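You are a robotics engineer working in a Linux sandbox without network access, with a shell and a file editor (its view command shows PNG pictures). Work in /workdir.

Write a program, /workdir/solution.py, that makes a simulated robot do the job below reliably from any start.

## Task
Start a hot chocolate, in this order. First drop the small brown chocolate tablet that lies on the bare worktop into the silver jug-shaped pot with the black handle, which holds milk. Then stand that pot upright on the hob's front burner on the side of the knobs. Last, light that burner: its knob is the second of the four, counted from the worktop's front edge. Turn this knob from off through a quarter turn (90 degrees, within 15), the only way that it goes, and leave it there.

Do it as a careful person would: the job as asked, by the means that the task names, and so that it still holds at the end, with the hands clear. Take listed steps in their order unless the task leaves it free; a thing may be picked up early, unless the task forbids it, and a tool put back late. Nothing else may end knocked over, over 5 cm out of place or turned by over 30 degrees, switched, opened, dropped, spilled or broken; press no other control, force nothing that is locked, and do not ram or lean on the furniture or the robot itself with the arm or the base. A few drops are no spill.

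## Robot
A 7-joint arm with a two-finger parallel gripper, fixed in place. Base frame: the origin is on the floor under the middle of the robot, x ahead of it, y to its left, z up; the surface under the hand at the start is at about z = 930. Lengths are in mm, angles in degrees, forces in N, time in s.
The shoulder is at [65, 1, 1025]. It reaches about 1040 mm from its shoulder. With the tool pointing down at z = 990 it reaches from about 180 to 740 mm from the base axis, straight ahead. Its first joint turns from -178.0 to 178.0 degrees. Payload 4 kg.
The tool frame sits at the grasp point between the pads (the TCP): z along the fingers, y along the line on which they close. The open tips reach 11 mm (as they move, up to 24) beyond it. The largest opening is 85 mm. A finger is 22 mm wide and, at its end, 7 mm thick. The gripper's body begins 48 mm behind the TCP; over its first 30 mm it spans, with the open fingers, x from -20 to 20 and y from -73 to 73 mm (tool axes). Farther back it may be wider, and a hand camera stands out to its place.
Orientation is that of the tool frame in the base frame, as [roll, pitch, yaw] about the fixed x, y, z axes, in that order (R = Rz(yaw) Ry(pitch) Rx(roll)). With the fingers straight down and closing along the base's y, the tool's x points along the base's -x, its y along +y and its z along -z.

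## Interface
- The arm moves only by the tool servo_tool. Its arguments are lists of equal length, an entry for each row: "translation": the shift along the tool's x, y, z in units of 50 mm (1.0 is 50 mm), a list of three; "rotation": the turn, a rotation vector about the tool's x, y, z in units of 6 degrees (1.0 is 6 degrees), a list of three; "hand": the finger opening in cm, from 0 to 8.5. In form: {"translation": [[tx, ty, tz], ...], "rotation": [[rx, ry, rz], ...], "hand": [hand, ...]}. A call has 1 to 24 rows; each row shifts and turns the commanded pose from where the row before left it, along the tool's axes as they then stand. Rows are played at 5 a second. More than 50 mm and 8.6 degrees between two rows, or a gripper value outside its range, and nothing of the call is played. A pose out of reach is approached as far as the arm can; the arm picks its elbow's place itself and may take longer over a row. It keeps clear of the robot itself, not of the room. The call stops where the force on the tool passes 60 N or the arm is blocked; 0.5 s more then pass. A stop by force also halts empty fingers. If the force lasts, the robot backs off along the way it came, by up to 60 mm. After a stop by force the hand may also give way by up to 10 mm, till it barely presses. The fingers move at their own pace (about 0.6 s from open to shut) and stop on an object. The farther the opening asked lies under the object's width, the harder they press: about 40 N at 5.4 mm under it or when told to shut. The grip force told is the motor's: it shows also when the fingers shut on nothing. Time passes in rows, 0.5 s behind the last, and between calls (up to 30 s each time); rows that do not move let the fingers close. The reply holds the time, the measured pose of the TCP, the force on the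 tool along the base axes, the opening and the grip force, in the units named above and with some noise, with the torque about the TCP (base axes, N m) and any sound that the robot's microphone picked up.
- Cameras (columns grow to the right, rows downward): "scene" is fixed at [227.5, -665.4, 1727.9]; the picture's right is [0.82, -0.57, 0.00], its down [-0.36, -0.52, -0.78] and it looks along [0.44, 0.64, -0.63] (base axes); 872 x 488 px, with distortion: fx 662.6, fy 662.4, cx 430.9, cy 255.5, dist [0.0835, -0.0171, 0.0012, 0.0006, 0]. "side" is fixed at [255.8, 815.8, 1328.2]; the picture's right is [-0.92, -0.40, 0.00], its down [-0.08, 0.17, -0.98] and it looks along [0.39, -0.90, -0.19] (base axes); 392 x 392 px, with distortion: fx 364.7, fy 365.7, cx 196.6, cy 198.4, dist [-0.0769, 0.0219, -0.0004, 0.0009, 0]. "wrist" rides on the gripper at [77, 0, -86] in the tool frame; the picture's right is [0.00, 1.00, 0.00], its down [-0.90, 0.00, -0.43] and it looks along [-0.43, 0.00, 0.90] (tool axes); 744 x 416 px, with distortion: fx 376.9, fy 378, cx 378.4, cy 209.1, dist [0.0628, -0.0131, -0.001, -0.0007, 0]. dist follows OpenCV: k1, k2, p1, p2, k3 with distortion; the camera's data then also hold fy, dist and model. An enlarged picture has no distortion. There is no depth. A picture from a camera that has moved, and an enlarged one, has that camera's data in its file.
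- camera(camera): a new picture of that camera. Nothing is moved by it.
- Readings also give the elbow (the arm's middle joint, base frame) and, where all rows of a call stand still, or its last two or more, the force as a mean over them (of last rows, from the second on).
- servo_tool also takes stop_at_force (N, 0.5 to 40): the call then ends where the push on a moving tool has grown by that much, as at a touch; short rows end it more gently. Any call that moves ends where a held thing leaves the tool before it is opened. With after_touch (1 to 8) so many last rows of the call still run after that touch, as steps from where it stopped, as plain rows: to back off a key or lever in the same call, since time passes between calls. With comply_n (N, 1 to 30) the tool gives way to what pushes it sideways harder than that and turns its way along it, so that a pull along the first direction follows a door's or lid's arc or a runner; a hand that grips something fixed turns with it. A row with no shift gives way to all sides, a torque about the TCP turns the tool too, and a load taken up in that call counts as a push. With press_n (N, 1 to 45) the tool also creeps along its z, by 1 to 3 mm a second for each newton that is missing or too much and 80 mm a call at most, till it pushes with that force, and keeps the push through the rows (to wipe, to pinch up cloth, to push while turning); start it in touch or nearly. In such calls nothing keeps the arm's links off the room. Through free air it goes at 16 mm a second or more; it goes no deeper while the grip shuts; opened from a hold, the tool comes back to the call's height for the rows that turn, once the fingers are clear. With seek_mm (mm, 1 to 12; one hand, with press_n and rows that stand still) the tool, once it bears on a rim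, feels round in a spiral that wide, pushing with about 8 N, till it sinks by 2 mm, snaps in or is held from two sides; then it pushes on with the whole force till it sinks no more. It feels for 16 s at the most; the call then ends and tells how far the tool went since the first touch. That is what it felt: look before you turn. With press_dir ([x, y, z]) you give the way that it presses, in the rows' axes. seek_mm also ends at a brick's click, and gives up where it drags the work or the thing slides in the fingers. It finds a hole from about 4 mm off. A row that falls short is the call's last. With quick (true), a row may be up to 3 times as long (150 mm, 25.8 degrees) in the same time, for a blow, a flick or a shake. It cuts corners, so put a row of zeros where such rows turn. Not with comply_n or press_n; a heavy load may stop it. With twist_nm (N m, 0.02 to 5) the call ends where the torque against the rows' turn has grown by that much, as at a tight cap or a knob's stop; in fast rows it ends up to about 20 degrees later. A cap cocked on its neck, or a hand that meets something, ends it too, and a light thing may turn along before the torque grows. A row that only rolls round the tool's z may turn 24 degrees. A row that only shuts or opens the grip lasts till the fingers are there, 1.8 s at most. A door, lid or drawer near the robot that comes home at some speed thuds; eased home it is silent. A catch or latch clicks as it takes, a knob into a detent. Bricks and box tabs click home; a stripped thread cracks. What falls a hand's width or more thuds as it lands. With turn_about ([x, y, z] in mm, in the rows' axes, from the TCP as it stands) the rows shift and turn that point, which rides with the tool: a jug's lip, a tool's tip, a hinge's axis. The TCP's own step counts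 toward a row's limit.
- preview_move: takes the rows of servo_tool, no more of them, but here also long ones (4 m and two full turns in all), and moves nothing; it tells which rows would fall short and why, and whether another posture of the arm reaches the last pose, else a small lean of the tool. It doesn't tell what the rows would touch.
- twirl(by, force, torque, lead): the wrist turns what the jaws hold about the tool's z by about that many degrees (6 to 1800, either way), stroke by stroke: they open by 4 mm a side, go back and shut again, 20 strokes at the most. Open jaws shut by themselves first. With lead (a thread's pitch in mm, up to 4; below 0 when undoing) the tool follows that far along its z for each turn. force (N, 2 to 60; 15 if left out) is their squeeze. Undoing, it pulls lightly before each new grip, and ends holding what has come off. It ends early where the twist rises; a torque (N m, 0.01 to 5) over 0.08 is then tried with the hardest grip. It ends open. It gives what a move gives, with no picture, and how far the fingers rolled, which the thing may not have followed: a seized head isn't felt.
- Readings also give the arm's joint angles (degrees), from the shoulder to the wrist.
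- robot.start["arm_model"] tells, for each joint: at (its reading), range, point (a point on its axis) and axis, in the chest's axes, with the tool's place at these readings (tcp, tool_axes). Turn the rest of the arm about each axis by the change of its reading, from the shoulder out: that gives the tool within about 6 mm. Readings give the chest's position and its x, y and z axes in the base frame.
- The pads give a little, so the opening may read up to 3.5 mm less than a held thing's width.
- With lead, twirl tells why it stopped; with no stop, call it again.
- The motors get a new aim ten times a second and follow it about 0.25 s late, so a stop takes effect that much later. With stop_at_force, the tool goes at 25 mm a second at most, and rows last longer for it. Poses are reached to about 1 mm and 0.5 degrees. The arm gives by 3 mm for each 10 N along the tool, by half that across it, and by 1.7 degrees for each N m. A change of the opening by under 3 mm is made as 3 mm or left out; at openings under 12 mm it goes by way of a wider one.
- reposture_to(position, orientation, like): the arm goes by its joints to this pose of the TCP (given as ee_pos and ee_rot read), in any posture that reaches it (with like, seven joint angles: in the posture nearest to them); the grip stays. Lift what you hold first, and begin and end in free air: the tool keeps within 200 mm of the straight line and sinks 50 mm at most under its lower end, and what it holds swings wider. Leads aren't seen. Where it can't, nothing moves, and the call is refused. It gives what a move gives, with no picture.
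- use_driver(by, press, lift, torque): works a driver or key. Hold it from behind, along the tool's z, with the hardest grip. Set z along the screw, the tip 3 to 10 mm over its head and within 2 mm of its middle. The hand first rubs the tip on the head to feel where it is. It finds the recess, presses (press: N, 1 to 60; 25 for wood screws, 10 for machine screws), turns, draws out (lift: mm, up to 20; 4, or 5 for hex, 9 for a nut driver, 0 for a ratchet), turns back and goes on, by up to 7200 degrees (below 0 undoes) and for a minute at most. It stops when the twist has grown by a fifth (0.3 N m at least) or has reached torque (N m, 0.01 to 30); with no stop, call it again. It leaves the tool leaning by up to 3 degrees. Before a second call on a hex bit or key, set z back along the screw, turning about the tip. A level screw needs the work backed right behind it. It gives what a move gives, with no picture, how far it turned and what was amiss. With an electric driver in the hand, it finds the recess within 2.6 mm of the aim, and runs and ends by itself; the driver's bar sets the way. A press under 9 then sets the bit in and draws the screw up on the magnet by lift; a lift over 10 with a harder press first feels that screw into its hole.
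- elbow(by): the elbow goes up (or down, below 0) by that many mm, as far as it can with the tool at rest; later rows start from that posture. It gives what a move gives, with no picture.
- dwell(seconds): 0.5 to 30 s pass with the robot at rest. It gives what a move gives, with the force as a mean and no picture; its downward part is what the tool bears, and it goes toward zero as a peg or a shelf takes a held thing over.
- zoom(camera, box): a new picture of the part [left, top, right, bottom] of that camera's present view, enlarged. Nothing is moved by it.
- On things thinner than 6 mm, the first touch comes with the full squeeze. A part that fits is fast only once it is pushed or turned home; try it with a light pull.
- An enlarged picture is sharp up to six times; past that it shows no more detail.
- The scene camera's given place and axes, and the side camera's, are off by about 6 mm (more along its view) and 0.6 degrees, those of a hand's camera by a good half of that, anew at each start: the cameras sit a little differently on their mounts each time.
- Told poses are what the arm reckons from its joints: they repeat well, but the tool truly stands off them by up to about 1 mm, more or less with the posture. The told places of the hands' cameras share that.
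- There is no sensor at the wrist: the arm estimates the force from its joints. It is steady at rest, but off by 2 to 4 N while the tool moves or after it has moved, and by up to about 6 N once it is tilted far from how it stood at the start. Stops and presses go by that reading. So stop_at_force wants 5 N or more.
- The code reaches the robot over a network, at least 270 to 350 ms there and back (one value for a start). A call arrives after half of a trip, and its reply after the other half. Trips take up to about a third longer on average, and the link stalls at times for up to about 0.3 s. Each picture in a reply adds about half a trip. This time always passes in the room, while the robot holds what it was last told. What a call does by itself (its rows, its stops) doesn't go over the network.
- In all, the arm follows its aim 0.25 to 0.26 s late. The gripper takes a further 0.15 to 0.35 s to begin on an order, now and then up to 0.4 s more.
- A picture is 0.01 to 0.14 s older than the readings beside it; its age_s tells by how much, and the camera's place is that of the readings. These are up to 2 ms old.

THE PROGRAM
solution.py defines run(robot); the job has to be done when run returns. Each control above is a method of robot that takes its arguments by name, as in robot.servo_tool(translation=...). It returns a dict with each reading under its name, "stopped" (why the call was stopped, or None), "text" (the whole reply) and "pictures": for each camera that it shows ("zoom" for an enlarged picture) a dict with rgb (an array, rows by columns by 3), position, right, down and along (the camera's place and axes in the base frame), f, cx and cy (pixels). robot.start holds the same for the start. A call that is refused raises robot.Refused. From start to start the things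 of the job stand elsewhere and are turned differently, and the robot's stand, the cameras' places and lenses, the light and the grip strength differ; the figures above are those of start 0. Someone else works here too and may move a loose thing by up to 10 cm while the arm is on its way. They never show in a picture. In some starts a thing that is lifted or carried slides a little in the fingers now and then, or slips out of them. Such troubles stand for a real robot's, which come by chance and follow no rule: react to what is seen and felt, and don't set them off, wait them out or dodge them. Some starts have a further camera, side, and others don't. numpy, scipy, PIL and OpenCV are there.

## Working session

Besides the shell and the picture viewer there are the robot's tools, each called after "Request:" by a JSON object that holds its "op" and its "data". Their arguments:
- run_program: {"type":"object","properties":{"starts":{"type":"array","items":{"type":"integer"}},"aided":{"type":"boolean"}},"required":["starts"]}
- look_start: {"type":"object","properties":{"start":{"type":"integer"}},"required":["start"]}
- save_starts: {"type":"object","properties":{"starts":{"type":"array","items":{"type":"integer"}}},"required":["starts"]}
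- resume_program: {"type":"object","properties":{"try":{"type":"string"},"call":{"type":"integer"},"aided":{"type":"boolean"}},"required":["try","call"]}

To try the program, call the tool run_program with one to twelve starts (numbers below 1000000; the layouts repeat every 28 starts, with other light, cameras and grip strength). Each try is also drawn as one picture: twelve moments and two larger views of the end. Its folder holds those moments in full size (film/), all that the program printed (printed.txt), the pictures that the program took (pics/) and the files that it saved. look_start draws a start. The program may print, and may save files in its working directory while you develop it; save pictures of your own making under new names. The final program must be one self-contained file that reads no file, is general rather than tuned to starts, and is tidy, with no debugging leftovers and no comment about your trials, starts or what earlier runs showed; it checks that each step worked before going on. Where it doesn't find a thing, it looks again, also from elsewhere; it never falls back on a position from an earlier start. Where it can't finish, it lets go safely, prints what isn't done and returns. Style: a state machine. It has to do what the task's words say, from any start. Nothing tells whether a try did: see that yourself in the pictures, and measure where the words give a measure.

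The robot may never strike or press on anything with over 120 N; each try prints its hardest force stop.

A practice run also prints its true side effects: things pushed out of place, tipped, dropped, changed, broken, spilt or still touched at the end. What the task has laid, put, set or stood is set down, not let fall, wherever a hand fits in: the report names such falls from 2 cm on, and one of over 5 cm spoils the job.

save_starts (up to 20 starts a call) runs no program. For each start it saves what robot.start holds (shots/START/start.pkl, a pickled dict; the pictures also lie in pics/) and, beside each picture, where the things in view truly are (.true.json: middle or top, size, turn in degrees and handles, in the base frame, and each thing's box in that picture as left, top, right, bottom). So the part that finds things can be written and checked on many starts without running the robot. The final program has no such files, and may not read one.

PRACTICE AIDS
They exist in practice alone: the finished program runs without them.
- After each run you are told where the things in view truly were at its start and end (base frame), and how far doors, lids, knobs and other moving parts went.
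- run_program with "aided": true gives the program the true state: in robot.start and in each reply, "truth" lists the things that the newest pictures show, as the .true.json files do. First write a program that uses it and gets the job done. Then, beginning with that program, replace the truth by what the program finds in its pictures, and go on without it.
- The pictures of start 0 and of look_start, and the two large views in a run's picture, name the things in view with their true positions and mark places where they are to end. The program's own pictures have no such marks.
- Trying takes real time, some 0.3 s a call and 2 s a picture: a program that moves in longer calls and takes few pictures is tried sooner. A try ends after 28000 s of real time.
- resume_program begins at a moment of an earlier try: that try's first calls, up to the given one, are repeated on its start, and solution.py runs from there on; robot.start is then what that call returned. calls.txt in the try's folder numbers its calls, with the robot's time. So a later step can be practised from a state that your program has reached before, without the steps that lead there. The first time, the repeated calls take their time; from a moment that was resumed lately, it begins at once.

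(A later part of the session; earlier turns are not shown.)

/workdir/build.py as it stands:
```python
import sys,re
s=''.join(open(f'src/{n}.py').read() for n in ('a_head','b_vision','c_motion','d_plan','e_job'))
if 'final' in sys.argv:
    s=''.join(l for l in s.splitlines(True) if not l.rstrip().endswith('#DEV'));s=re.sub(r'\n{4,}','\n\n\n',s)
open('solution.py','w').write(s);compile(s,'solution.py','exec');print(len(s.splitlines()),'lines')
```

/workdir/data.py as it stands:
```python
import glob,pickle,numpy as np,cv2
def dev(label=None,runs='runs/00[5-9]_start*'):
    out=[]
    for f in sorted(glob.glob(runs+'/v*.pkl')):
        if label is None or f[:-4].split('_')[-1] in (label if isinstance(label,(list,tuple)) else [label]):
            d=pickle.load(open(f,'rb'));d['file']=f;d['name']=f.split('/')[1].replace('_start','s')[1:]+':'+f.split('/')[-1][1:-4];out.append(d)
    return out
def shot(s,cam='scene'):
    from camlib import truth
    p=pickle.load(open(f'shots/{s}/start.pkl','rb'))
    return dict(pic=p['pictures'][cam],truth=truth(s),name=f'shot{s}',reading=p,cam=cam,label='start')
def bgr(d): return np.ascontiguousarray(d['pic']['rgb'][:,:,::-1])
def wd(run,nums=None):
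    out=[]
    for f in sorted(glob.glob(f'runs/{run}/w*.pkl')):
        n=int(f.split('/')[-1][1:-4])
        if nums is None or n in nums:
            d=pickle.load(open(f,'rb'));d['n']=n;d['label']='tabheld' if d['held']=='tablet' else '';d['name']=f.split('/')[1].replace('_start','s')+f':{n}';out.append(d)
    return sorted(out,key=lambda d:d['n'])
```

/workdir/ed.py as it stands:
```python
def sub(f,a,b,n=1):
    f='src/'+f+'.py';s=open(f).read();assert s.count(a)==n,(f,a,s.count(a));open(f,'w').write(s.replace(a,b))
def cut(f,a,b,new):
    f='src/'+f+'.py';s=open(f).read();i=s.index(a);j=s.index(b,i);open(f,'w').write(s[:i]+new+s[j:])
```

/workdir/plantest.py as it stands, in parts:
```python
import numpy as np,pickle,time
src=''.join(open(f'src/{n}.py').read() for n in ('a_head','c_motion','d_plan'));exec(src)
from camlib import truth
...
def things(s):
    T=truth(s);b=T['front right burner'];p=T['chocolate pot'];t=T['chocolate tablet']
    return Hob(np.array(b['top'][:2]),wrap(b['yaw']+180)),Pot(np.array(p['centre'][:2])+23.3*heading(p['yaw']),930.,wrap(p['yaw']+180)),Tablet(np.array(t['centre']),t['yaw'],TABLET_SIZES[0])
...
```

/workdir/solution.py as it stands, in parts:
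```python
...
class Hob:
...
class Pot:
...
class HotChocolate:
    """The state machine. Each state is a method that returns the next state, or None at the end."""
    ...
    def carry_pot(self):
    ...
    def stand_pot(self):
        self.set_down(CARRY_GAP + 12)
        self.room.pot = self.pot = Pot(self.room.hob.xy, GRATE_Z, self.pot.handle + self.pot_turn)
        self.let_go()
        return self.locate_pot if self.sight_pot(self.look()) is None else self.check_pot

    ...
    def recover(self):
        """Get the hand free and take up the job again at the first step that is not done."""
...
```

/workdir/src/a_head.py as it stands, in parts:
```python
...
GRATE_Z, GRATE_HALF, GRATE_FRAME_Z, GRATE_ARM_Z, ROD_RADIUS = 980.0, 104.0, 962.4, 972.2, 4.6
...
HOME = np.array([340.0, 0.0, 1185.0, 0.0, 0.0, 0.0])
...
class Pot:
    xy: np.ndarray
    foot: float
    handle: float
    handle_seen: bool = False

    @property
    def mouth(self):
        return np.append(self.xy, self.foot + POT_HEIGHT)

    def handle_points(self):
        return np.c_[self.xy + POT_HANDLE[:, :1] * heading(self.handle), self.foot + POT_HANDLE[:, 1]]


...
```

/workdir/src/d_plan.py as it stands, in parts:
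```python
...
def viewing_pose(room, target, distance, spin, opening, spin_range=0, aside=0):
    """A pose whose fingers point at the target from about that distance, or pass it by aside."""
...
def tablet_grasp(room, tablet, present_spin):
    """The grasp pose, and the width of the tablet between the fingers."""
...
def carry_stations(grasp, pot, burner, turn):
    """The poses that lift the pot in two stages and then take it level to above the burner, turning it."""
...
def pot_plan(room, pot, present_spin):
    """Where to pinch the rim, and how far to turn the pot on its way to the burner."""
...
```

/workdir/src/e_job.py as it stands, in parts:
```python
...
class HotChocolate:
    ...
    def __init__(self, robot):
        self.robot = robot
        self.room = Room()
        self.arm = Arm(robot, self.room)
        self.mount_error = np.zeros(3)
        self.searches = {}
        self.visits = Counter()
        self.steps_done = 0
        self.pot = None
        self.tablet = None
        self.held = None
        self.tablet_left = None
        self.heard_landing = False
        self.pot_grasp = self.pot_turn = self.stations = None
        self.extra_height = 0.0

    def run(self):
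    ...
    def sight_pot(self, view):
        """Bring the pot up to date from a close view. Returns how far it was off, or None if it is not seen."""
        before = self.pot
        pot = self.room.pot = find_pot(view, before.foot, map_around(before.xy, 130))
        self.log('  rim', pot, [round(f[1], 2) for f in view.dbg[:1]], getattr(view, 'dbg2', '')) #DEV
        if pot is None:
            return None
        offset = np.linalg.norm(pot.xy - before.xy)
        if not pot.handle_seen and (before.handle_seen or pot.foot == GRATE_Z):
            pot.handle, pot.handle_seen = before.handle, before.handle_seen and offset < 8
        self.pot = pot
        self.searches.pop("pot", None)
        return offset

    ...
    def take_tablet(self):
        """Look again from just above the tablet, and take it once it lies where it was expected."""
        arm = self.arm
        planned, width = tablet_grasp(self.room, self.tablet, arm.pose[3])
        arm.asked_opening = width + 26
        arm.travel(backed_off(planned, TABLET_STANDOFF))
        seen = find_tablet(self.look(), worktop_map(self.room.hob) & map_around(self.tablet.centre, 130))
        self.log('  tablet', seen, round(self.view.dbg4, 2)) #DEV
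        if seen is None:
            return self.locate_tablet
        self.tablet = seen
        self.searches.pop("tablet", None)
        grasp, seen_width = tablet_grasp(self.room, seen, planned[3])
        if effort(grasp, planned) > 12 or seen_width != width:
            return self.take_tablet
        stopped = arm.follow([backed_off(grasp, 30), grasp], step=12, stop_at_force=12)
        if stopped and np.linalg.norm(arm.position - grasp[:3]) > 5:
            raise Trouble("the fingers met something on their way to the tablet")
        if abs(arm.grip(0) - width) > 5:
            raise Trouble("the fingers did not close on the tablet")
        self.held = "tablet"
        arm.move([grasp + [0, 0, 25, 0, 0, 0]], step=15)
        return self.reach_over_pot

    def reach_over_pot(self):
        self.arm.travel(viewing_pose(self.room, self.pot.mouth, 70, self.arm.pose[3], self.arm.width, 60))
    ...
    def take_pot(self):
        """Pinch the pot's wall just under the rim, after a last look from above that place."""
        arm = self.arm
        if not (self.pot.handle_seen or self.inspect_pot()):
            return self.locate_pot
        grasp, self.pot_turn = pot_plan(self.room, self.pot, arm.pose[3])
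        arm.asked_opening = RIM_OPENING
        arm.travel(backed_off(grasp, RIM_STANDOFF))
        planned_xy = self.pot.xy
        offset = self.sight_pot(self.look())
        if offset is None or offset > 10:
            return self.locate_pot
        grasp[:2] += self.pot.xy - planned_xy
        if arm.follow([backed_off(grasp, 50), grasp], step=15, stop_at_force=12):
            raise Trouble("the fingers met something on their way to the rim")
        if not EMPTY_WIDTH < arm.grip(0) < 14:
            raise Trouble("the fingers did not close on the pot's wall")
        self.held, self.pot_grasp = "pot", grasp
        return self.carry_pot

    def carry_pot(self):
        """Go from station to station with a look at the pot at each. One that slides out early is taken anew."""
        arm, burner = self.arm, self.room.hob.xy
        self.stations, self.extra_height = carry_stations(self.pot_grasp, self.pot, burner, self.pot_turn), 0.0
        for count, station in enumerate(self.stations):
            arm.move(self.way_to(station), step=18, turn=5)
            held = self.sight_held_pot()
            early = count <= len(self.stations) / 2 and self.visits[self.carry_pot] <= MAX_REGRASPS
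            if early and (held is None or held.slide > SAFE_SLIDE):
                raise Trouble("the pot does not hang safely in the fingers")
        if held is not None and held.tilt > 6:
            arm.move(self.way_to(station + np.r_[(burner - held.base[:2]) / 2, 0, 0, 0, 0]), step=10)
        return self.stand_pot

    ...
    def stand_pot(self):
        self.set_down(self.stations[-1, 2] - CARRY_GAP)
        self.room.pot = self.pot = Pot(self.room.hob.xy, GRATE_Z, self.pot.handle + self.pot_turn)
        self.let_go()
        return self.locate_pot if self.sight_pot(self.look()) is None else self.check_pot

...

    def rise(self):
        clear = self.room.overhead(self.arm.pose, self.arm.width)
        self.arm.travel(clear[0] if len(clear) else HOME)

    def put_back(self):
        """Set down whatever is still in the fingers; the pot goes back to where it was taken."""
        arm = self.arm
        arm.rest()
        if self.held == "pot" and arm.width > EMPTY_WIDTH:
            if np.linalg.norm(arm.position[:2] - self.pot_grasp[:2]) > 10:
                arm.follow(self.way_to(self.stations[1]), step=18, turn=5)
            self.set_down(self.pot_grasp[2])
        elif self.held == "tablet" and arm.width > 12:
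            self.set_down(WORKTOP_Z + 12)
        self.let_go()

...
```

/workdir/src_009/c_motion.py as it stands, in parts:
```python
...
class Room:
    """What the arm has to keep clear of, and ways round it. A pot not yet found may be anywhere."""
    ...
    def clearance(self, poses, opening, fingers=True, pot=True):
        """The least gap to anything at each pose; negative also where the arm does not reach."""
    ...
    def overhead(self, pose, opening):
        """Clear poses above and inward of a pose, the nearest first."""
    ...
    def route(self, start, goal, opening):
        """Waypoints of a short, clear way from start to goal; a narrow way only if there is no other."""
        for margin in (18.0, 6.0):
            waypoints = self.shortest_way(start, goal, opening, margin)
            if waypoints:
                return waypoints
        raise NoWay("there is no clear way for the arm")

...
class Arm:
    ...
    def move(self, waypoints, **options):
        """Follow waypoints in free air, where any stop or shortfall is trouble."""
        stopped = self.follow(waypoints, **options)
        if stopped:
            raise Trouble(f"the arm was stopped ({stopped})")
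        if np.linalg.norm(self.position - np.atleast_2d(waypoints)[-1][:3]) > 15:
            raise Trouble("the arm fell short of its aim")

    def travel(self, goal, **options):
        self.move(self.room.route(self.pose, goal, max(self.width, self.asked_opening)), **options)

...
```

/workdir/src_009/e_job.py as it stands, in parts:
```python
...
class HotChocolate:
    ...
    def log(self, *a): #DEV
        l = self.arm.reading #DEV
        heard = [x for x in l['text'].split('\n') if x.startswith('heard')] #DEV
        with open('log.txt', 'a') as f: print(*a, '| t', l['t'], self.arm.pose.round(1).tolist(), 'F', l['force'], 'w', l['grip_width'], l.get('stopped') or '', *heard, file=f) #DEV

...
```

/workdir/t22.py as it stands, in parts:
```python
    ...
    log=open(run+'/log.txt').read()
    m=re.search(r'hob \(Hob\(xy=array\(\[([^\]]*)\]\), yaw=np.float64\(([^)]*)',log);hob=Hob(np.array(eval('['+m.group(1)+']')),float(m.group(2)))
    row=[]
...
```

```bash
cd /workdir && python - <<'E'
from ed import *
sub('e_job','early = count <= len(self.stations) / 2','early = count < len(self.stations) / 2')
sub('c_motion','''    @property
    def force(self):
        return np.array(self.reading["force"], float)

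''','')
sub('e_job','''        self.pot_grasp = self.pot_turn = self.stations = None
        self.extra_height = 0.0
''','''        self.pot_grasp = self.stations = None
        self.extra_height = self.handle_on_burner = 0.0
''')
sub('e_job','''        self.pot = pot
        self.log('  pot', pot) #DEV
''','''        if pot.foot == GRATE_Z:
            pot.handle = self.handle_on_burner
        self.pot = pot
        self.log('  pot', pot) #DEV
''')
sub('e_job','grasp, self.pot_turn = pot_plan(','grasp, turn = pot_plan(')
sub('e_job','''        self.held, self.pot_grasp = "pot", grasp
''','''        self.held, self.pot_grasp, self.extra_height = "pot", grasp, 0.0
        self.stations = carry_stations(grasp, self.pot, self.room.hob.xy, turn)
        self.handle_on_burner = self.pot.handle + turn
''')
sub('e_job','''        self.stations, self.extra_height = carry_stations(self.pot_grasp, self.pot, burner, self.pot_turn), 0.0
''','')
sub('e_job','self.pot.handle + self.pot_turn)','self.handle_on_burner)')
cut('e_job','    def rise(self):','    def put_back(self):','''    def rise(self):
        """Go up to the nearest clear pose that is higher than the pot."""
        clear = self.room.overhead(self.arm.pose, self.arm.width)
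        self.arm.travel(next(iter(clear[clear[:, 2] > self.pot.mouth[2] + 40]), HOME))

''')
sub('e_job','''        arm.move([grasp + [0, 0, 25, 0, 0, 0]], step=15)
        return self.reach_over_pot
''','''        arm.move([grasp + [0, 0, 25, 0, 0, 0]], step=15)
        self.rise()
        return self.reach_over_pot
''')
E
cat > plantest2.py <<'E'
from plantest import *
for s in range(28):
    t0=time.time();room=Room();room.hob,room.pot,tab=things(s);hob=room.hob;pot=room.pot
    g,w=tablet_grasp(room,tab,0);up=g+[0,0,25,0,0,0]
    clear=room.overhead(up,28);o=next(iter(clear[clear[:,2]>pot.mouth[2]+40]),HOME)
    r1=room.route(up,o,28)
    vp=viewing_pose(room,pot.mouth,70,o[3],28,60);r2=room.route(o,vp,28);r0=room.route(up,vp,28)
    t1=time.time();pg,turn=pot_plan(room,pot,vp[3]);S=carry_stations(pg,pot,hob.xy,turn)
    print(s,up,o,len(r1),len(r2),len(r0),'| turn',round(turn),len(S),room.clearance(S,0,pot=False).min().round(),room.clearance(S+[0,0,32,0,0,0],0,pot=False).min().round(),round(time.time()-t1,2))
E
python plantest2.py
```

```text
0 [ 808. -329.  982.  -16.   38.  -11.] [ 753. -305. 1142.  -16.   37.  -16.] 3 1 3 | turn 42 8 35.0 -2.0 0.2
1 [ 750. -356.  981.    1.   50.    1.] [ 643. -301. 1142.    1.   36.  -18.] 3 1 3 | turn 36 8 30.0 17.0 0.15
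2 [ 518. -403.  980.  -76.    0.    0.] [ 518. -403. 1142.  -76.    8.   -7.] 1 1 2 | turn 100 7 31.0 18.0 0.19
3 [ 438. -505.  980.  -49.    0.    0.] [ 438. -505. 1142.  -49.    6.   -8.] 1 1 2 | turn 2 7 40.0 29.0 0.16
4 [ 592. -383.  981.  -78.    1.   -5.] [ 592. -383. 1142.  -78.   16.  -12.] 1 1 2 | turn 41 8 34.0 22.0 0.25
5 [ 577. -236.  980.  -22.    0.    0.] [ 577. -236. 1142.  -22.   18.   -8.] 2 1 3 | turn -12 8 33.0 20.0 0.15
6 [  -2. -654.  981.  -52.    3.   -4.] [  -2. -654. 1142.  -52.   -2.  -20.] 1 1 2 | turn 43 8 38.0 26.0 0.19
7 [ 451. -212.  982.  -58.  -11.   17.] [ 451. -212. 1142.  -58.    0.   -0.] 1 1 2 | turn 33 7 34.0 22.0 0.24
8 [ 714. -105.  981.   21.    5.    2.] [ 714. -105. 1142.   21.   20.   -3.] 1 1 2 | turn -33 8 35.0 -2.0 0.14
9 [ 842. -307.  981.  -36.   40.  -29.] [ 730. -263. 1142.  -36.   37.  -15.] 3 1 2 | turn 31 7 33.0 -14.0 0.25
10 [596. -91. 980. -42.   0.   0.] [ 596.  -91. 1142.  -42.   20.   -3.] 1 1 3 | turn -5 8 30.0 17.0 0.15
11 [ 819. -326.  981.   25.   45.   21.] [ 709. -279. 1142.   25.   37.  -16.] 3 1 3 | turn 19 8 34.0 22.0 0.15
12 [ 554. -308.  981.  -55.   -3.    4.] [ 554. -308. 1142.  -55.    8.   -5.] 1 1 3 | turn 38 7 37.0 24.0 0.24
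13 [ 708. -189.  982.   10.   10.    2.] [ 651. -173. 1142.   10.   19.   -6.] 1 2 2 | turn 78 7 33.0 20.0 0.23
14 [ 421. -336.  980.  -56.    0.    0.] [ 421. -336. 1142.  -56.    0.   -0.] 1 1 3 | turn 62 8 36.0 24.0 0.24
15 [778. 314. 981.  -3.  50.  -3.] [ 723.  290. 1142.   -3.   37.   16.] 2 1 3 | turn -29 8 40.0 28.0 0.2
16 [ 393. -372.  980.   38.    0.    0.] [ 393. -372. 1142.   38.    0.   -0.] 1 1 2 | turn 46 9 31.0 18.0 0.26
17 [ 834. -304.  981.  -39.   39.  -31.] [ 723. -260. 1142.  -39.   37.  -15.] 2 1 3 | turn 42 8 33.0 -14.0 0.15
18 [ 716. -237.  982.   -6.   10.   -1.] [ 716. -237. 1142.   -6.   28.  -10.] 1 1 2 | turn 34 7 37.0 25.0 0.24
19 [ 652. -537.  982.    3.   35.    2.] [ 652. -537. 1142.    3.   30.  -27.] 1 1 1 | turn 42 8 34.0 22.0 0.21
20 [ 710. -391.  982.   -5.   40.   -3.] [ 658. -360. 1168.   -5.   34.  -21.] 3 1 3 | turn 106 8 33.0 20.0 0.2
21 [ 496. -541.  982.  -32.    8.   -5.] [ 496. -541. 1142.  -32.   19.  -23.] 1 1 2 | turn 41 8 35.0 -2.0 0.24
22 [ 524. -472.  981.   -8.    5.   -1.] [ 524. -472. 1142.   -8.   14.  -14.] 1 1 2 | turn 41 8 33.0 -14.0 0.26
23 [ 476. -493.  981.   15.    5.    1.] [ 476. -493. 1142.   15.   13.  -15.] 1 1 2 | turn -8 7 40.0 -7.0 0.16
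24 [ 791. -341.  981.   -3.   50.   -3.] [ 682. -291. 1142.   -3.   36.  -17.] 2 1 3 | turn 43 8 31.0 18.0 0.22
25 [ 616. -245.  980.   71.    0.    0.] [ 616. -245. 1142.   71.   18.   -8.] 1 1 3 | turn 64 8 34.0 22.0 0.25
26 [ 468. -388.  980.   -5.    0.    0.] [ 468. -388. 1142.   -5.    0.   -0.] 1 1 2 | turn 40 8 31.0 18.0 0.25
27 [ 719. -327.  981.   42.   37.   33.] [ 611. -274. 1142.   42.   18.   -9.] 2 1 2 | turn 41 8 30.0 17.0 0.24
```

```bash
cd /workdir && python build.py && (python -m pyflakes solution.py 2>&1 | head) ; mkdir -p mock && cat > mock.py <<'E'
import os,sys,pickle,numpy as np
from data import dev,wd
ds=dev(runs='runs/010_*');shift=wd('009_start25',[9])[0]['shift']
import solution as S
from solution import *
os.chdir('mock')
class R:
    class Refused(Exception): pass
    def __init__(s,seq):
        s.start=dict(ds[0]['reading']);s.r=dict(s.start);s.seq=seq;s.floor=None
    def servo_tool(s,translation,rotation,hand,**o):
        p=np.array(s.r['ee_pos']);A=Rotation.from_euler('xyz',s.r['ee_rot'],degrees=True).as_matrix();st=None
        assert len(hand)<=24
        for t,w in zip(translation,rotation):
            assert np.linalg.norm(t)<=1 and np.linalg.norm(w)*6<=8.6
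            q=p+A@np.array(t)*50
            if 'stop_at_force' in o and q[2]<s.floor: st='touch';break
            p=q;A=A@Rotation.from_rotvec(np.array(w)*6,degrees=True).as_matrix()
        s.r=dict(s.r,ee_pos=p.tolist(),ee_rot=Rotation.from_matrix(A).as_euler('xyz',degrees=True).tolist(),stopped=st,grip_width=max(hand[-1]*10,3))
        print('   servo',len(hand),p.round(),st or '');return s.r
    def dwell(s,seconds): return s.r
    def camera(s,camera):
        d=ds[s.seq.pop(0) if len(s.seq)>1 else s.seq[0]];pic=dict(d['pic'])
        A0=Rotation.from_euler('xyz',d['reading']['ee_rot'],degrees=True).as_matrix();A=Rotation.from_euler('xyz',s.r['ee_rot'],degrees=True).as_matrix();M=A@A0.T
        pic['position']=np.array(s.r['ee_pos'])+M@(np.array(pic['position'])-d['reading']['ee_pos'])
        for k in('right','down','along'):pic[k]=M@np.array(pic[k])
        return dict(pictures={camera:pic})
for seq in ([0],[0,1],[0,0,0,2],[0,0,0,0,1,2],[0,0,0,0,0,0,6]):
    print('==',seq);r=R(seq);j=HotChocolate(r);j.mount_error=shift;j.arm.asked_opening=0
    j.room.hob=Hob(np.array([645.4,205.]),0.);j.pot=j.room.pot=Pot(np.array([464.2,-191.]),930.,-60,True)
    j.held,j.pot_grasp='pot',j.arm.pose;j.stations=carry_stations(j.pot_grasp,j.pot,j.room.hob.xy,64.7)
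    j.log=lambda *a:print(*a);j.keep=lambda *a:0
    try:
        print(j.carry_pot().__name__);r.floor=1125;print(j.stand_pot().__name__)
    except Trouble as t:
        print('T',t);r.floor=1105;j.visits[j.locate_hob]=j.visits[j.locate_pot]=1;print(j.recover().__name__)
E
python mock.py 2>&1 | sed 's/np.float64//g' | cut -c1-190
```

```text
1378 lines
python3.13: No module named pyflakes
== [0]
   servo 5 [ 430. -156. 1118.] 
  hang HeldPot(base=array([ 465.77103574, -191.72256333,  978.79298534]), tilt=(1.1495600323761335), slide=(-2.9770797443093677)) ((1.25), [0.0, -1.0, -3.0, 0.0, 0.0, -0.0]) -3
   servo 5 [ 430. -156. 1162.] 
  hang HeldPot(base=array([ 468.3587497 , -194.33751866, 1025.19531525]), tilt=(2.676523466960881), slide=(-2.9770797443093677)) ((1.25), [0.0, -1.0, -3.0, 0.0, 0.0, -0.0]) -3
   servo 6 [ 454.  -97. 1162.] 
  hang HeldPot(base=array([ 499.10974828, -127.50050016, 1025.19531525]), tilt=(2.676523466960745), slide=(-2.9770797443093677)) ((1.25), [0.0, -1.0, -3.0, 0.0, 0.0, -0.0]) -3
   servo 6 [ 480.  -39. 1162.] 
  hang HeldPot(base=array([ 529.69441471,  -60.57517257, 1025.19531525]), tilt=(2.676523466960745), slide=(-2.9770797443093677)) ((1.25), [0.0, -1.0, -3.0, 0.0, 0.0, -0.0]) -3
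   servo 6 [ 507.   19. 1162.] 
  hang HeldPot(base=array([ 560.0991639 ,    6.4057847 , 1025.19531525]), tilt=(2.676523466960745), slide=(-2.9770797443093677)) ((1.25), [0.0, -1.0, -3.0, 0.0, 0.0, -0.0]) -3
   servo 6 [ 536.   75. 1162.] 
  hang HeldPot(base=array([ 590.31676481,   73.40772762, 1025.19531525]), tilt=(2.676523466960609), slide=(-2.9770797443093677)) ((1.25), [0.0, -1.0, -3.0, 0.0, 0.0, -0.0]) -3
   servo 6 [ 567.  132. 1162.] 
  hang HeldPot(base=array([ 620.34659584,  140.39527099, 1025.19531525]), tilt=(2.676523466960745), slide=(-2.9770797443093677)) ((1.25), [0.0, -1.0, -3.0, 0.0, 0.0, -0.0]) -3
   servo 6 [ 599.  189. 1162.] 
  hang HeldPot(base=array([ 650.19466676,  207.33353819, 1025.19531525]), tilt=(2.676523466960881), slide=(-2.9770797443093677)) ((1.25), [0.0, -1.0, -3.0, 0.0, 0.0, -0.0]) -3
stand_pot
   servo 16 [ 599.  189. 1125.] touch
  touch
   servo 6 [ 599.  189. 1125.] touch
  touch
   servo 3 [ 599.  189. 1124.] 
   servo 3 [ 599.  189. 1124.] 
   servo 7 [ 584.  184. 1184.] 
  rim None [(0.5)] 
locate_pot
== [0, 1]
   servo 5 [ 430. -156. 1118.] 
  hang HeldPot(base=array([ 465.77103574, -191.72256333,  978.79298534]), tilt=(1.1495600323761335), slide=(-2.9770797443093677)) ((1.25), [0.0, -1.0, -3.0, 0.0, 0.0, -0.0]) -3
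   servo 5 [ 430. -156. 1162.] 
  hang HeldPot(base=array([ 467.57295429, -189.63912913,  990.80650952]), tilt=(1.4672513075828977), slide=(28.57882194614105)) ((1.56), [-3.0, -2.0, 29.0, 4.0, 2.0, -4.0]) 31
T the pot does not hang safely in the fingers
   servo 15 [ 430. -156. 1112.] 
   servo 15 [ 430. -156. 1108.] touch
  touch
   servo 14 [ 430. -156. 1106.] touch
  touch
   servo 3 [ 430. -156. 1105.] 
   servo 3 [ 430. -156. 1105.] 
   servo 7 [ 419. -145. 1165.] 
locate_pot
== [0, 0, 0, 2]
   servo 5 [ 430. -156. 1118.] 
  hang HeldPot(base=array([ 465.77103574, -191.72256333,  978.79298534]), tilt=(1.1495600323761335), slide=(-2.9770797443093677)) ((1.25), [0.0, -1.0, -3.0, 0.0, 0.0, -0.0]) -3
   servo 5 [ 430. -156. 1162.] 
  hang HeldPot(base=array([ 468.3587497 , -194.33751866, 1025.19531525]), tilt=(2.676523466960881), slide=(-2.9770797443093677)) ((1.25), [0.0, -1.0, -3.0, 0.0, 0.0, -0.0]) -3
   servo 6 [ 454.  -97. 1162.] 
  hang HeldPot(base=array([ 499.10974828, -127.50050016, 1025.19531525]), tilt=(2.676523466960745), slide=(-2.9770797443093677)) ((1.25), [0.0, -1.0, -3.0, 0.0, 0.0, -0.0]) -3
   servo 6 [ 480.  -39. 1162.] 
  hang HeldPot(base=array([503.64025959, -45.93795482, 982.45350587]), tilt=(10.6121020607657), slide=(31.418662843777614)) ((1.32), [2.0, -1.0, 31.0, 14.0, 0.0, 2.0]) 47
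T the pot does not hang safely in the fingers
   servo 11 [ 430. -156. 1194.] 
   servo 19 [ 430. -156. 1128.] 
   servo 19 [ 430. -156. 1108.] touch
  touch
   servo 14 [ 430. -156. 1106.] touch
  touch
   servo 3 [ 430. -156. 1105.] 
   servo 3 [ 430. -156. 1105.] 
   servo 7 [ 419. -145. 1165.] 
locate_pot
== [0, 0, 0, 0, 1, 2]
   servo 5 [ 430. -156. 1118.] 
  hang HeldPot(base=array([ 465.77103574, -191.72256333,  978.79298534]), tilt=(1.1495600323761335), slide=(-2.9770797443093677)) ((1.25), [0.0, -1.0, -3.0, 0.0, 0.0, -0.0]) -3
   servo 5 [ 430. -156. 1162.] 
  hang HeldPot(base=array([ 468.3587497 , -194.33751866, 1025.19531525]), tilt=(2.676523466960881), slide=(-2.9770797443093677)) ((1.25), [0.0, -1.0, -3.0, 0.0, 0.0, -0.0]) -3
   servo 6 [ 454.  -97. 1162.] 
  hang HeldPot(base=array([ 499.10974828, -127.50050016, 1025.19531525]), tilt=(2.676523466960745), slide=(-2.9770797443093677)) ((1.25), [0.0, -1.0, -3.0, 0.0, 0.0, -0.0]) -3
   servo 6 [ 480.  -39. 1162.] 
  hang HeldPot(base=array([ 529.69441471,  -60.57517257, 1025.19531525]), tilt=(2.676523466960745), slide=(-2.9770797443093677)) ((1.25), [0.0, -1.0, -3.0, 0.0, 0.0, -0.0]) -3
   servo 6 [ 507.   19. 1162.] 
  hang HeldPot(base=array([556.92126751,   9.95449054, 990.80650952]), tilt=(1.4672513075826494), slide=(28.57882194614105)) ((1.56), [-3.0, -2.0, 29.0, 4.0, 2.0, -4.0]) 31
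   servo 8 [ 536.   75. 1193.] 
  hang HeldPot(base=array([ 560.70624747,   77.44312169, 1013.02969699]), tilt=(10.612102060765665), slide=(31.418662843777614)) ((1.32), [2.0, -1.0, 31.0, 14.0, 0.0, 2.0]) 47
   servo 6 [ 567.  132. 1194.] 
  hang HeldPot(base=array([ 590.50394506,  138.81941029, 1014.45350587]), tilt=(10.6121020607657), slide=(31.418662843777614)) ((1.32), [2.0, -1.0, 31.0, 14.0, 0.0, 2.0]) 47
   servo 6 [ 599.  189. 1194.] 
  hang HeldPot(base=array([ 621.17382254,  200.20207669, 1014.45350587]), tilt=(10.6121020607657), slide=(31.418662843777614)) ((1.32), [2.0, -1.0, 31.0, 14.0, 0.0, 2.0]) 47
   servo 4 [ 611.  192. 1194.] 
stand_pot
   servo 24 [ 611.  192. 1126.] touch
  touch
   servo 6 [ 611.  192. 1126.] touch
  touch
   servo 3 [ 611.  192. 1124.] 
   servo 3 [ 611.  192. 1124.] 
   servo 7 [ 597.  186. 1184.] 
  rim Pot(xy=array([664.24226888, 201.58043126]), foot=980.0, handle=(-25.0122046338713), handle_seen=False) [(0.9)] 
check_pot
== [0, 0, 0, 0, 0, 0, 6]
   servo 5 [ 430. -156. 1118.] 
  hang HeldPot(base=array([ 465.77103574, -191.72256333,  978.79298534]), tilt=(1.1495600323761335), slide=(-2.9770797443093677)) ((1.25), [0.0, -1.0, -3.0, 0.0, 0.0, -0.0]) -3
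   servo 5 [ 430. -156. 1162.] 
  hang HeldPot(base=array([ 468.3587497 , -194.33751866, 1025.19531525]), tilt=(2.676523466960881), slide=(-2.9770797443093677)) ((1.25), [0.0, -1.0, -3.0, 0.0, 0.0, -0.0]) -3
   servo 6 [ 454.  -97. 1162.] 
  hang HeldPot(base=array([ 499.10974828, -127.50050016, 1025.19531525]), tilt=(2.676523466960745), slide=(-2.9770797443093677)) ((1.25), [0.0, -1.0, -3.0, 0.0, 0.0, -0.0]) -3
   servo 6 [ 480.  -39. 1162.] 
  hang HeldPot(base=array([ 529.69441471,  -60.57517257, 1025.19531525]), tilt=(2.676523466960745), slide=(-2.9770797443093677)) ((1.25), [0.0, -1.0, -3.0, 0.0, 0.0, -0.0]) -3
   servo 6 [ 507.   19. 1162.] 
  hang HeldPot(base=array([ 560.0991639 ,    6.4057847 , 1025.19531525]), tilt=(2.676523466960745), slide=(-2.9770797443093677)) ((1.25), [0.0, -1.0, -3.0, 0.0, 0.0, -0.0]) -3
   servo 6 [ 536.   75. 1162.] 
  hang HeldPot(base=array([ 590.31676481,   73.40772762, 1025.19531525]), tilt=(2.676523466960609), slide=(-2.9770797443093677)) ((1.25), [0.0, -1.0, -3.0, 0.0, 0.0, -0.0]) -3
   servo 6 [ 567.  132. 1162.] 
  hang None ((0.81), [-2.0, 0.0, 65.0, 0.0, 1.0, 5.0]) 32
   servo 8 [ 599.  189. 1194.] 
  hang None ((0.81), [-2.0, 0.0, 65.0, 0.0, 1.0, 5.0]) 32
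stand_pot
   servo 24 [ 599.  189. 1126.] touch
  touch
   servo 6 [ 599.  189. 1126.] touch
  touch
   servo 3 [ 599.  189. 1124.] 
   servo 3 [ 599.  189. 1124.] 
   servo 7 [ 584.  184. 1184.] 
  rim None [(0.77)] 
locate_pot
```

Request:
{"op": "run_program", "data": {"starts": [25,15,40,41,42,43,44,45,46,47,48,49]}}

```text
start 25: the program ran to its end; ended at 139 s after 63 calls; force stops 0; side effects: none; picture: runs/011_start25/film.png
truly, at the start (base frame, mm): chocolate tablet middle [616.0, -245.0, 940.0], turned -109.0 degrees; chocolate pot middle [473.0, -209.0, 1013.0], turned 119.0 degrees; front right burner top [645.0, 205.0, 980.0], turned -180.0 degrees; front right burner knob middle [710.0, 15.0, 951.0], turned to 0.0 degrees (shut 0.0, open 160.0); front left burner knob middle [610.0, 15.0, 951.0], turned to 0.0 degrees (shut 0.0, open 160.0)
truly, at the end (base frame, mm): chocolate tablet middle [644.0, 209.0, 994.0], turned -50.0 degrees; chocolate pot middle [669.0, 204.0, 1063.0], turned -179.0 degrees; front right burner top [645.0, 205.0, 980.0], turned -180.0 degrees; front right burner knob middle [710.0, 15.0, 951.0], turned to 89.2 degrees (shut 0.0, open 160.0); front left burner knob middle [610.0, 15.0, 951.0], turned to 0.0 degrees (shut 0.0, open 160.0)
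truly, parts that move: front right burner knob turns from 0 (shut) to 160 (open) degrees: 0 at the start, 0 to 89.2 on the way, 89.2 at the end; front left burner knob turns from 0 (shut) to 160 (open) degrees: 0 at the start, 0 to 0 on the way, 0 at the end; back right burner knob turns from 0 (shut) to 160 (open) degrees: 0 at the start, 0 to 0 on the way, 0 at the end; back left burner knob turns from 0 (shut) to 160 (open) degrees: 0 at the start, 0 to 0 on the way, 0 at the end; cutlery second drawer slides from 0 (shut) to 340 (open) mm: 0 at the start, 0 to 0 on the way, 0 at the end
Done.

start 15: the program ran to its end; ended at 153 s after 67 calls; force stops 0; side effects: none; picture: runs/011_start15/film.png
truly, at the start (base frame, mm): chocolate tablet middle [790.0, 313.0, 940.0], turned 177.0 degrees; chocolate pot middle [488.0, 182.0, 1013.0], turned 116.0 degrees; front right burner top [311.0, 601.0, 980.0], turned -135.0 degrees; front right burner knob middle [491.0, 513.0, 951.0], turned to 0.0 degrees (shut 0.0, open 160.0); front left burner knob middle [421.0, 442.0, 951.0], turned to 0.0 degrees (shut 0.0, open 160.0)
truly, at the end (base frame, mm): chocolate tablet middle [323.0, 599.0, 994.0], turned -162.0 degrees; chocolate pot middle [324.0, 618.0, 1063.0], turned -131.0 degrees; front right burner top [311.0, 601.0, 980.0], turned -135.0 degrees; front right burner knob middle [491.0, 513.0, 951.0], turned to 90.4 degrees (shut 0.0, open 160.0)
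truly, parts that move: front right burner knob turns from 0 (shut) to 160 (open) degrees: 0 at the start, 0 to 90.4 on the way, 90.4 at the end; front left burner knob turns from 0 (shut) to 160 (open) degrees: 0 at the start, 0 to 0 on the way, 0 at the end; back right burner knob turns from 0 (shut) to 160 (open) degrees: 0 at the start, 0 to 0 on the way, 0 at the end; back left burner knob turns from 0 (shut) to 160 (open) degrees: 0 at the start, 0 to 0 on the way, 0 at the end; cutlery top drawer slides from 0 (shut) to 340 (open) mm: 0 at the start, 0 to 0 on the way, 0 at the end; soap pump slides from 0 (shut) to 8 (open) mm: -0 at the start, -0 to -0 on the way, -0 at the end; kitchen hot tap turns from 0 (shut) to 75 (open) degrees: 0 at the start, 0 to 0 on the way, 0 at the end
Done.

start 40: the program ran to its end; ended at 203 s after 95 calls; force stops 0; side effects: none; picture: runs/011_start40/film.png
truly, at the start (base frame, mm): chocolate tablet middle [553.0, -307.0, 940.0], turned -55.0 degrees; chocolate pot middle [499.0, -170.0, 1013.0], turned -154.0 degrees; front right burner top [645.0, 155.0, 980.0], turned -180.0 degrees; front right burner knob middle [710.0, -35.0, 951.0], turned to 0.0 degrees (shut 0.0, open 160.0); front left burner knob middle [610.0, -35.0, 951.0], turned to 0.0 degrees (shut 0.0, open 160.0); back right burner knob middle [810.0, -35.0, 951.0], turned to 0.0 degrees (shut 0.0, open 160.0); cutlery top drawer middle [553.0, -242.0, 764.0], slid to 0.0 (shut 0.0, open 340.0)
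truly, at the end (base frame, mm): chocolate tablet middle [659.0, 164.0, 994.0], turned -11.0 degrees; chocolate pot middle [657.0, 178.0, 1063.0], turned -113.0 degrees; front right burner top [645.0, 155.0, 980.0], turned -180.0 degrees; front right burner knob middle [710.0, -35.0, 951.0], turned to 90.0 degrees (shut 0.0, open 160.0); front left burner knob middle [610.0, -35.0, 951.0], turned to 0.0 degrees (shut 0.0, open 160.0)
truly, parts that move: front right burner knob turns from 0 (shut) to 160 (open) degrees: 0 at the start, 0 to 90 on the way, 90 at the end; front left burner knob turns from 0 (shut) to 160 (open) degrees: 0 at the start, 0 to 0 on the way, 0 at the end; back right burner knob turns from 0 (shut) to 160 (open) degrees: 0 at the start, 0 to 0 on the way, 0 at the end; cutlery top drawer slides from 0 (shut) to 340 (open) mm: 0 at the start, 0 to 0 on the way, 0 at the end; back left burner knob turns from 0 (shut) to 160 (open) degrees: 0 at the start, 0 to 0 on the way, 0 at the end; soap pump slides from 0 (shut) to 8 (open) mm: -0 at the start, -0 to -0 on the way, -0 at the end; cutlery second drawer slides from 0 (shut) to 340 (open) mm: 0 at the start, 0 to 0 on the way, 0 at the end
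carry_pot: the pot does not hang safely in the fingers
carry_pot: the pot does not hang safely in the fingers
Done.

start 41: the program ran to its end; ended at 137 s after 61 calls; force stops 0; side effects: none; picture: runs/011_start41/film.png
truly, at the start (base frame, mm): chocolate tablet middle [711.0, -189.0, 940.0], turned -80.0 degrees; chocolate pot middle [464.0, -147.0, 1013.0], turned 106.0 degrees; front right burner top [595.0, 205.0, 980.0], turned -180.0 degrees; front right burner knob middle [660.0, 15.0, 951.0], turned to 0.0 degrees (shut 0.0, open 160.0); front left burner knob middle [560.0, 15.0, 951.0], turned to 0.0 degrees (shut 0.0, open 160.0); back right burner knob middle [760.0, 15.0, 951.0], turned to 0.0 degrees (shut 0.0, open 160.0)
truly, at the end (base frame, mm): chocolate tablet middle [593.0, 195.0, 994.0], turned 72.0 degrees; chocolate pot middle [614.0, 194.0, 1063.0], turned 147.0 degrees; front right burner top [595.0, 205.0, 980.0], turned -180.0 degrees; front right burner knob middle [660.0, 15.0, 951.0], turned to 89.1 degrees (shut 0.0, open 160.0); front left burner knob middle [560.0, 15.0, 951.0], turned to 0.0 degrees (shut 0.0, open 160.0)
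truly, parts that move: front right burner knob turns from 0 (shut) to 160 (open) degrees: 0 at the start, 0 to 89.1 on the way, 89.1 at the end; front left burner knob turns from 0 (shut) to 160 (open) degrees: 0 at the start, 0 to 0 on the way, 0 at the end; back right burner knob turns from 0 (shut) to 160 (open) degrees: 0 at the start, 0 to 0 on the way, 0 at the end; back left burner knob turns from 0 (shut) to 160 (open) degrees: 0 at the start, 0 to 0 on the way, 0 at the end; soap pump slides from 0 (shut) to 8 (open) mm: -0 at the start, -0 to -0 on the way, -0 at the end; cutlery second drawer slides from 0 (shut) to 340 (open) mm: 0 at the start, 0 to 0 on the way, 0 at the end
Done.

start 42: the program ran to its end; ended at 227 s after 107 calls; force stops 0; side effects: none; picture: runs/011_start42/film.png
truly, at the start (base frame, mm): chocolate tablet middle [421.0, -336.0, 940.0], turned -56.0 degrees; chocolate pot middle [420.0, -186.0, 1013.0], turned 121.0 degrees; front right burner top [595.0, 155.0, 980.0], turned -180.0 degrees; front right burner knob middle [660.0, -35.0, 951.0], turned to 0.0 degrees (shut 0.0, open 160.0); front left burner knob middle [560.0, -35.0, 951.0], turned to 0.0 degrees (shut 0.0, open 160.0); back right burner knob middle [760.0, -35.0, 951.0], turned to 0.0 degrees (shut 0.0, open 160.0); cutlery top drawer middle [503.0, -242.0, 764.0], slid to 0.0 (shut 0.0, open 340.0); back left burner knob middle [860.0, -35.0, 951.0], turned to 0.0 degrees (shut 0.0, open 160.0)
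truly, at the end (base frame, mm): chocolate tablet middle [605.0, 154.0, 994.0], turned -7.0 degrees; chocolate pot middle [616.0, 154.0, 1063.0], turned 178.0 degrees; front right burner top [595.0, 155.0, 980.0], turned -180.0 degrees; front right burner knob middle [660.0, -35.0, 951.0], turned to 89.6 degrees (shut 0.0, open 160.0); front left burner knob middle [560.0, -35.0, 951.0], turned to 0.0 degrees (shut 0.0, open 160.0)
truly, parts that move: front right burner knob turns from 0 (shut) to 160 (open) degrees: 0 at the start, 0 to 89.6 on the way, 89.6 at the end; front left burner knob turns from 0 (shut) to 160 (open) degrees: 0 at the start, 0 to 0 on the way, 0 at the end; back right burner knob turns from 0 (shut) to 160 (open) degrees: 0 at the start, 0 to 0 on the way, 0 at the end; cutlery top drawer slides from 0 (shut) to 340 (open) mm: 0 at the start, 0 to 0 on the way, 0 at the end; back left burner knob turns from 0 (shut) to 160 (open) degrees: 0 at the start, 0 to 0 on the way, 0 at the end; cutlery second drawer slides from 0 (shut) to 340 (open) mm: 0 at the start, 0 to 0 on the way, 0 at the end
carry_pot: the pot does not hang safely in the fingers
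carry_pot: the pot does not hang safely in the fingers
carry_pot: the pot does not hang safely in the fingers
Done.

start 43: the program ran to its end; ended at 149 s after 63 calls; force stops 0; side effects: none; picture: runs/011_start43/film.png
truly, at the start (base frame, mm): chocolate tablet middle [790.0, 313.0, 940.0], turned 177.0 degrees; chocolate pot middle [488.0, 182.0, 1013.0], turned 116.0 degrees; front right burner top [311.0, 601.0, 980.0], turned -135.0 degrees; front right burner knob middle [491.0, 513.0, 951.0], turned to 0.0 degrees (shut 0.0, open 160.0); front left burner knob middle [421.0, 442.0, 951.0], turned to 0.0 degrees (shut 0.0, open 160.0)
truly, at the end (base frame, mm): chocolate tablet middle [310.0, 589.0, 994.0], turned -112.0 degrees; chocolate pot middle [326.0, 620.0, 1063.0], turned -131.0 degrees; front right burner top [311.0, 601.0, 980.0], turned -135.0 degrees; front right burner knob middle [491.0, 513.0, 951.0], turned to 89.1 degrees (shut 0.0, open 160.0)
truly, parts that move: front right burner knob turns from 0 (shut) to 160 (open) degrees: 0 at the start, 0 to 89.1 on the way, 89.1 at the end; front left burner knob turns from 0 (shut) to 160 (open) degrees: 0 at the start, 0 to 0 on the way, 0 at the end; back right burner knob turns from 0 (shut) to 160 (open) degrees: 0 at the start, 0 to 0 on the way, 0 at the end; back left burner knob turns from 0 (shut) to 160 (open) degrees: 0 at the start, 0 to 0 on the way, 0 at the end
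Done.

start 44: the program ran to its end; ended at 176 s after 81 calls; force stops 0; side effects: none; picture: runs/011_start44/film.png
truly, at the start (base frame, mm): chocolate tablet middle [393.0, -372.0, 940.0], turned 38.0 degrees; chocolate pot middle [500.0, -166.0, 1013.0], turned -165.0 degrees; front right burner top [645.0, 255.0, 980.0], turned -180.0 degrees; front right burner knob middle [710.0, 65.0, 951.0], turned to 0.0 degrees (shut 0.0, open 160.0); front left burner knob middle [610.0, 65.0, 951.0], turned to 0.0 degrees (shut 0.0, open 160.0); cutlery top drawer middle [553.0, -142.0, 764.0], slid to 0.0 (shut 0.0, open 340.0)
truly, at the end (base frame, mm): chocolate tablet middle [648.0, 252.0, 994.0], turned 76.0 degrees; chocolate pot middle [660.0, 272.0, 1063.0], turned -125.0 degrees; front right burner top [645.0, 255.0, 980.0], turned -180.0 degrees; front right burner knob middle [710.0, 65.0, 951.0], turned to 89.8 degrees (shut 0.0, open 160.0); front left burner knob middle [610.0, 65.0, 951.0], turned to 0.0 degrees (shut 0.0, open 160.0)
truly, parts that move: front right burner knob turns from 0 (shut) to 160 (open) degrees: 0 at the start, 0 to 89.8 on the way, 89.8 at the end; front left burner knob turns from 0 (shut) to 160 (open) degrees: 0 at the start, 0 to 0 on the way, 0 at the end; cutlery top drawer slides from 0 (shut) to 340 (open) mm: 0 at the start, 0 to 0 on the way, 0 at the end; back right burner knob turns from 0 (shut) to 160 (open) degrees: 0 at the start, 0 to 0 on the way, 0 at the end; back left burner knob turns from 0 (shut) to 160 (open) degrees: 0 at the start, 0 to 0 on the way, 0 at the end
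carry_pot: the pot does not hang safely in the fingers
Done.

start 45: the program ran to its end; ended at 143 s after 61 calls; force stops 0; side effects: none; picture: runs/011_start45/film.png
truly, at the start (base frame, mm): chocolate tablet middle [844.0, -312.0, 940.0], turned -39.0 degrees; chocolate pot middle [519.0, -149.0, 1013.0], turned -61.0 degrees; front right burner top [695.0, 255.0, 980.0], turned -180.0 degrees; front right burner knob middle [760.0, 65.0, 951.0], turned to 0.0 degrees (shut 0.0, open 160.0); front left burner knob middle [660.0, 65.0, 951.0], turned to 0.0 degrees (shut 0.0, open 160.0); cutlery top drawer middle [603.0, -142.0, 764.0], slid to 0.0 (shut 0.0, open 340.0)
truly, at the end (base frame, mm): chocolate tablet middle [695.0, 252.0, 994.0], turned 19.0 degrees; chocolate pot middle [674.0, 265.0, 1063.0], turned -21.0 degrees; front right burner top [695.0, 255.0, 980.0], turned -180.0 degrees; front right burner knob middle [760.0, 65.0, 951.0], turned to 88.9 degrees (shut 0.0, open 160.0); front left burner knob middle [660.0, 65.0, 951.0], turned to 0.0 degrees (shut 0.0, open 160.0)
truly, parts that move: front right burner knob turns from 0 (shut) to 160 (open) degrees: 0 at the start, 0 to 88.9 on the way, 88.9 at the end; front left burner knob turns from 0 (shut) to 160 (open) degrees: 0 at the start, 0 to 0 on the way, 0 at the end; cutlery top drawer slides from 0 (shut) to 340 (open) mm: 0 at the start, 0 to 0 on the way, 0 at the end; back right burner knob turns from 0 (shut) to 160 (open) degrees: 0 at the start, 0 to 0 on the way, 0 at the end; back left burner knob turns from 0 (shut) to 160 (open) degrees: 0 at the start, 0 to 0 on the way, 0 at the end; soap pump slides from 0 (shut) to 8 (open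) mm: -0 at the start, -0 to -0 on the way, -0 at the end; kitchen hot tap turns from 0 (shut) to 75 (open) degrees: 0 at the start, 0 to 0 on the way, 0 at the end
Done.

start 46: the program ran to its end; ended at 134 s after 61 calls; force stops 0; side effects: none; picture: runs/011_start46/film.png
truly, at the start (base frame, mm): chocolate tablet middle [719.0, -237.0, 940.0], turned 84.0 degrees; chocolate pot middle [543.0, -173.0, 1013.0], turned 180.0 degrees; front right burner top [695.0, 155.0, 980.0], turned -180.0 degrees; front right burner knob middle [760.0, -35.0, 951.0], turned to 0.0 degrees (shut 0.0, open 160.0); front left burner knob middle [660.0, -35.0, 951.0], turned to 0.0 degrees (shut 0.0, open 160.0)
truly, at the end (base frame, mm): chocolate tablet middle [702.0, 136.0, 994.0], turned -167.0 degrees; chocolate pot middle [714.0, 164.0, 1063.0], turned -149.0 degrees; front right burner top [695.0, 155.0, 980.0], turned -180.0 degrees; front right burner knob middle [760.0, -35.0, 951.0], turned to 90.2 degrees (shut 0.0, open 160.0); front left burner knob middle [660.0, -35.0, 951.0], turned to 0.0 degrees (shut 0.0, open 160.0)
truly, parts that move: front right burner knob turns from 0 (shut) to 160 (open) degrees: 0 at the start, 0 to 90.2 on the way, 90.2 at the end; front left burner knob turns from 0 (shut) to 160 (open) degrees: 0 at the start, 0 to 0 on the way, 0 at the end; back right burner knob turns from 0 (shut) to 160 (open) degrees: 0 at the start, 0 to 0 on the way, 0 at the end; back left burner knob turns from 0 (shut) to 160 (open) degrees: 0 at the start, 0 to 0 on the way, 0 at the end; soap pump slides from 0 (shut) to 8 (open) mm: -0 at the start, -0 to -0 on the way, -0 at the end
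Done.

start 47: the program ran to its end; ended at 142 s after 63 calls; force stops 0; side effects: none; picture: runs/011_start47/film.png
truly, at the start (base frame, mm): chocolate tablet middle [661.0, -537.0, 940.0], turned 93.0 degrees; chocolate pot middle [503.0, -163.0, 1013.0], turned -127.0 degrees; front right burner top [645.0, 205.0, 980.0], turned -180.0 degrees; front right burner knob middle [710.0, 15.0, 951.0], turned to 0.0 degrees (shut 0.0, open 160.0); front left burner knob middle [610.0, 15.0, 951.0], turned to 0.0 degrees (shut 0.0, open 160.0); back right burner knob middle [810.0, 15.0, 951.0], turned to 0.0 degrees (shut 0.0, open 160.0)
truly, at the end (base frame, mm): chocolate tablet middle [639.0, 201.0, 994.0], turned 29.0 degrees; chocolate pot middle [644.0, 228.0, 1063.0], turned -85.0 degrees; front right burner top [645.0, 205.0, 980.0], turned -180.0 degrees; front right burner knob middle [710.0, 15.0, 951.0], turned to 89.4 degrees (shut 0.0, open 160.0); front left burner knob middle [610.0, 15.0, 951.0], turned to 0.0 degrees (shut 0.0, open 160.0)
truly, parts that move: front right burner knob turns from 0 (shut) to 160 (open) degrees: 0 at the start, 0 to 89.4 on the way, 89.4 at the end; front left burner knob turns from 0 (shut) to 160 (open) degrees: 0 at the start, 0 to 0 on the way, 0 at the end; back right burner knob turns from 0 (shut) to 160 (open) degrees: 0 at the start, 0 to 0 on the way, 0 at the end; back left burner knob turns from 0 (shut) to 160 (open) degrees: 0 at the start, 0 to 0 on the way, 0 at the end; soap pump slides from 0 (shut) to 8 (open) mm: -0 at the start, -0 to -0 on the way, -0 at the end
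Done.

start 48: the program ran to its end; ended at 149 s after 67 calls; force stops 0; side effects: none; picture: runs/011_start48/film.png
truly, at the start (base frame, mm): chocolate tablet middle [720.0, -392.0, 940.0], turned -5.0 degrees; chocolate pot middle [455.0, -208.0, 1013.0], turned 74.0 degrees; front right burner top [595.0, 205.0, 980.0], turned -180.0 degrees; front right burner knob middle [660.0, 15.0, 951.0], turned to 0.0 degrees (shut 0.0, open 160.0); front left burner knob middle [560.0, 15.0, 951.0], turned to 0.0 degrees (shut 0.0, open 160.0); back right burner knob middle [760.0, 15.0, 951.0], turned to 0.0 degrees (shut 0.0, open 160.0); back left burner knob middle [860.0, 15.0, 951.0], turned to 0.0 degrees (shut 0.0, open 160.0)
truly, at the end (base frame, mm): chocolate tablet middle [593.0, 193.0, 994.0], turned 83.0 degrees; chocolate pot middle [617.0, 207.0, 1063.0], turned -178.0 degrees; front right burner top [595.0, 205.0, 980.0], turned -180.0 degrees; front right burner knob middle [660.0, 15.0, 951.0], turned to 89.5 degrees (shut 0.0, open 160.0); front left burner knob middle [560.0, 15.0, 951.0], turned to 0.0 degrees (shut 0.0, open 160.0)
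truly, parts that move: front right burner knob turns from 0 (shut) to 160 (open) degrees: 0 at the start, 0 to 89.5 on the way, 89.5 at the end; front left burner knob turns from 0 (shut) to 160 (open) degrees: 0 at the start, 0 to 0 on the way, 0 at the end; back right burner knob turns from 0 (shut) to 160 (open) degrees: 0 at the start, 0 to 0 on the way, 0 at the end; back left burner knob turns from 0 (shut) to 160 (open) degrees: 0 at the start, 0 to 0 on the way, 0 at the end; cutlery second drawer slides from 0 (shut) to 340 (open) mm: 0 at the start, 0 to 0 on the way, 0 at the end
Done.

start 49: the program ran to its end; ended at 169 s after 77 calls; force stops 0; side effects: none; picture: runs/011_start49/film.png
truly, at the start (base frame, mm): chocolate tablet middle [498.0, -542.0, 940.0], turned -32.0 degrees; chocolate pot middle [556.0, -186.0, 1013.0], turned -144.0 degrees; front right burner top [695.0, 205.0, 980.0], turned -180.0 degrees; front right burner knob middle [760.0, 15.0, 951.0], turned to 0.0 degrees (shut 0.0, open 160.0); front left burner knob middle [660.0, 15.0, 951.0], turned to 0.0 degrees (shut 0.0, open 160.0); cutlery top drawer middle [603.0, -192.0, 764.0], slid to 0.0 (shut 0.0, open 340.0); back right burner knob middle [860.0, 15.0, 951.0], turned to 0.0 degrees (shut 0.0, open 160.0)
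truly, at the end (base frame, mm): chocolate tablet middle [718.0, 198.0, 994.0], turned 92.0 degrees; chocolate pot middle [718.0, 218.0, 1063.0], turned -143.0 degrees; front right burner top [695.0, 205.0, 980.0], turned -180.0 degrees; front right burner knob middle [760.0, 15.0, 951.0], turned to 88.6 degrees (shut 0.0, open 160.0); front left burner knob middle [660.0, 15.0, 951.0], turned to 0.0 degrees (shut 0.0, open 160.0)
truly, parts that move: front right burner knob turns from 0 (shut) to 160 (open) degrees: 0 at the start, 0 to 88.6 on the way, 88.6 at the end; front left burner knob turns from 0 (shut) to 160 (open) degrees: 0 at the start, 0 to 0 on the way, 0 at the end; cutlery top drawer slides from 0 (shut) to 340 (open) mm: 0 at the start, 0 to 0 on the way, 0 at the end; back right burner knob turns from 0 (shut) to 160 (open) degrees: 0 at the start, 0 to 0 on the way, 0 at the end; back left burner knob turns from 0 (shut) to 160 (open) degrees: 0 at the start, 0 to 0 on the way, 0 at the end
carry_pot: the arm was stopped (stopped in row 5: the held thing left the tool; the commanded pose is now the measured one)
Done.
```

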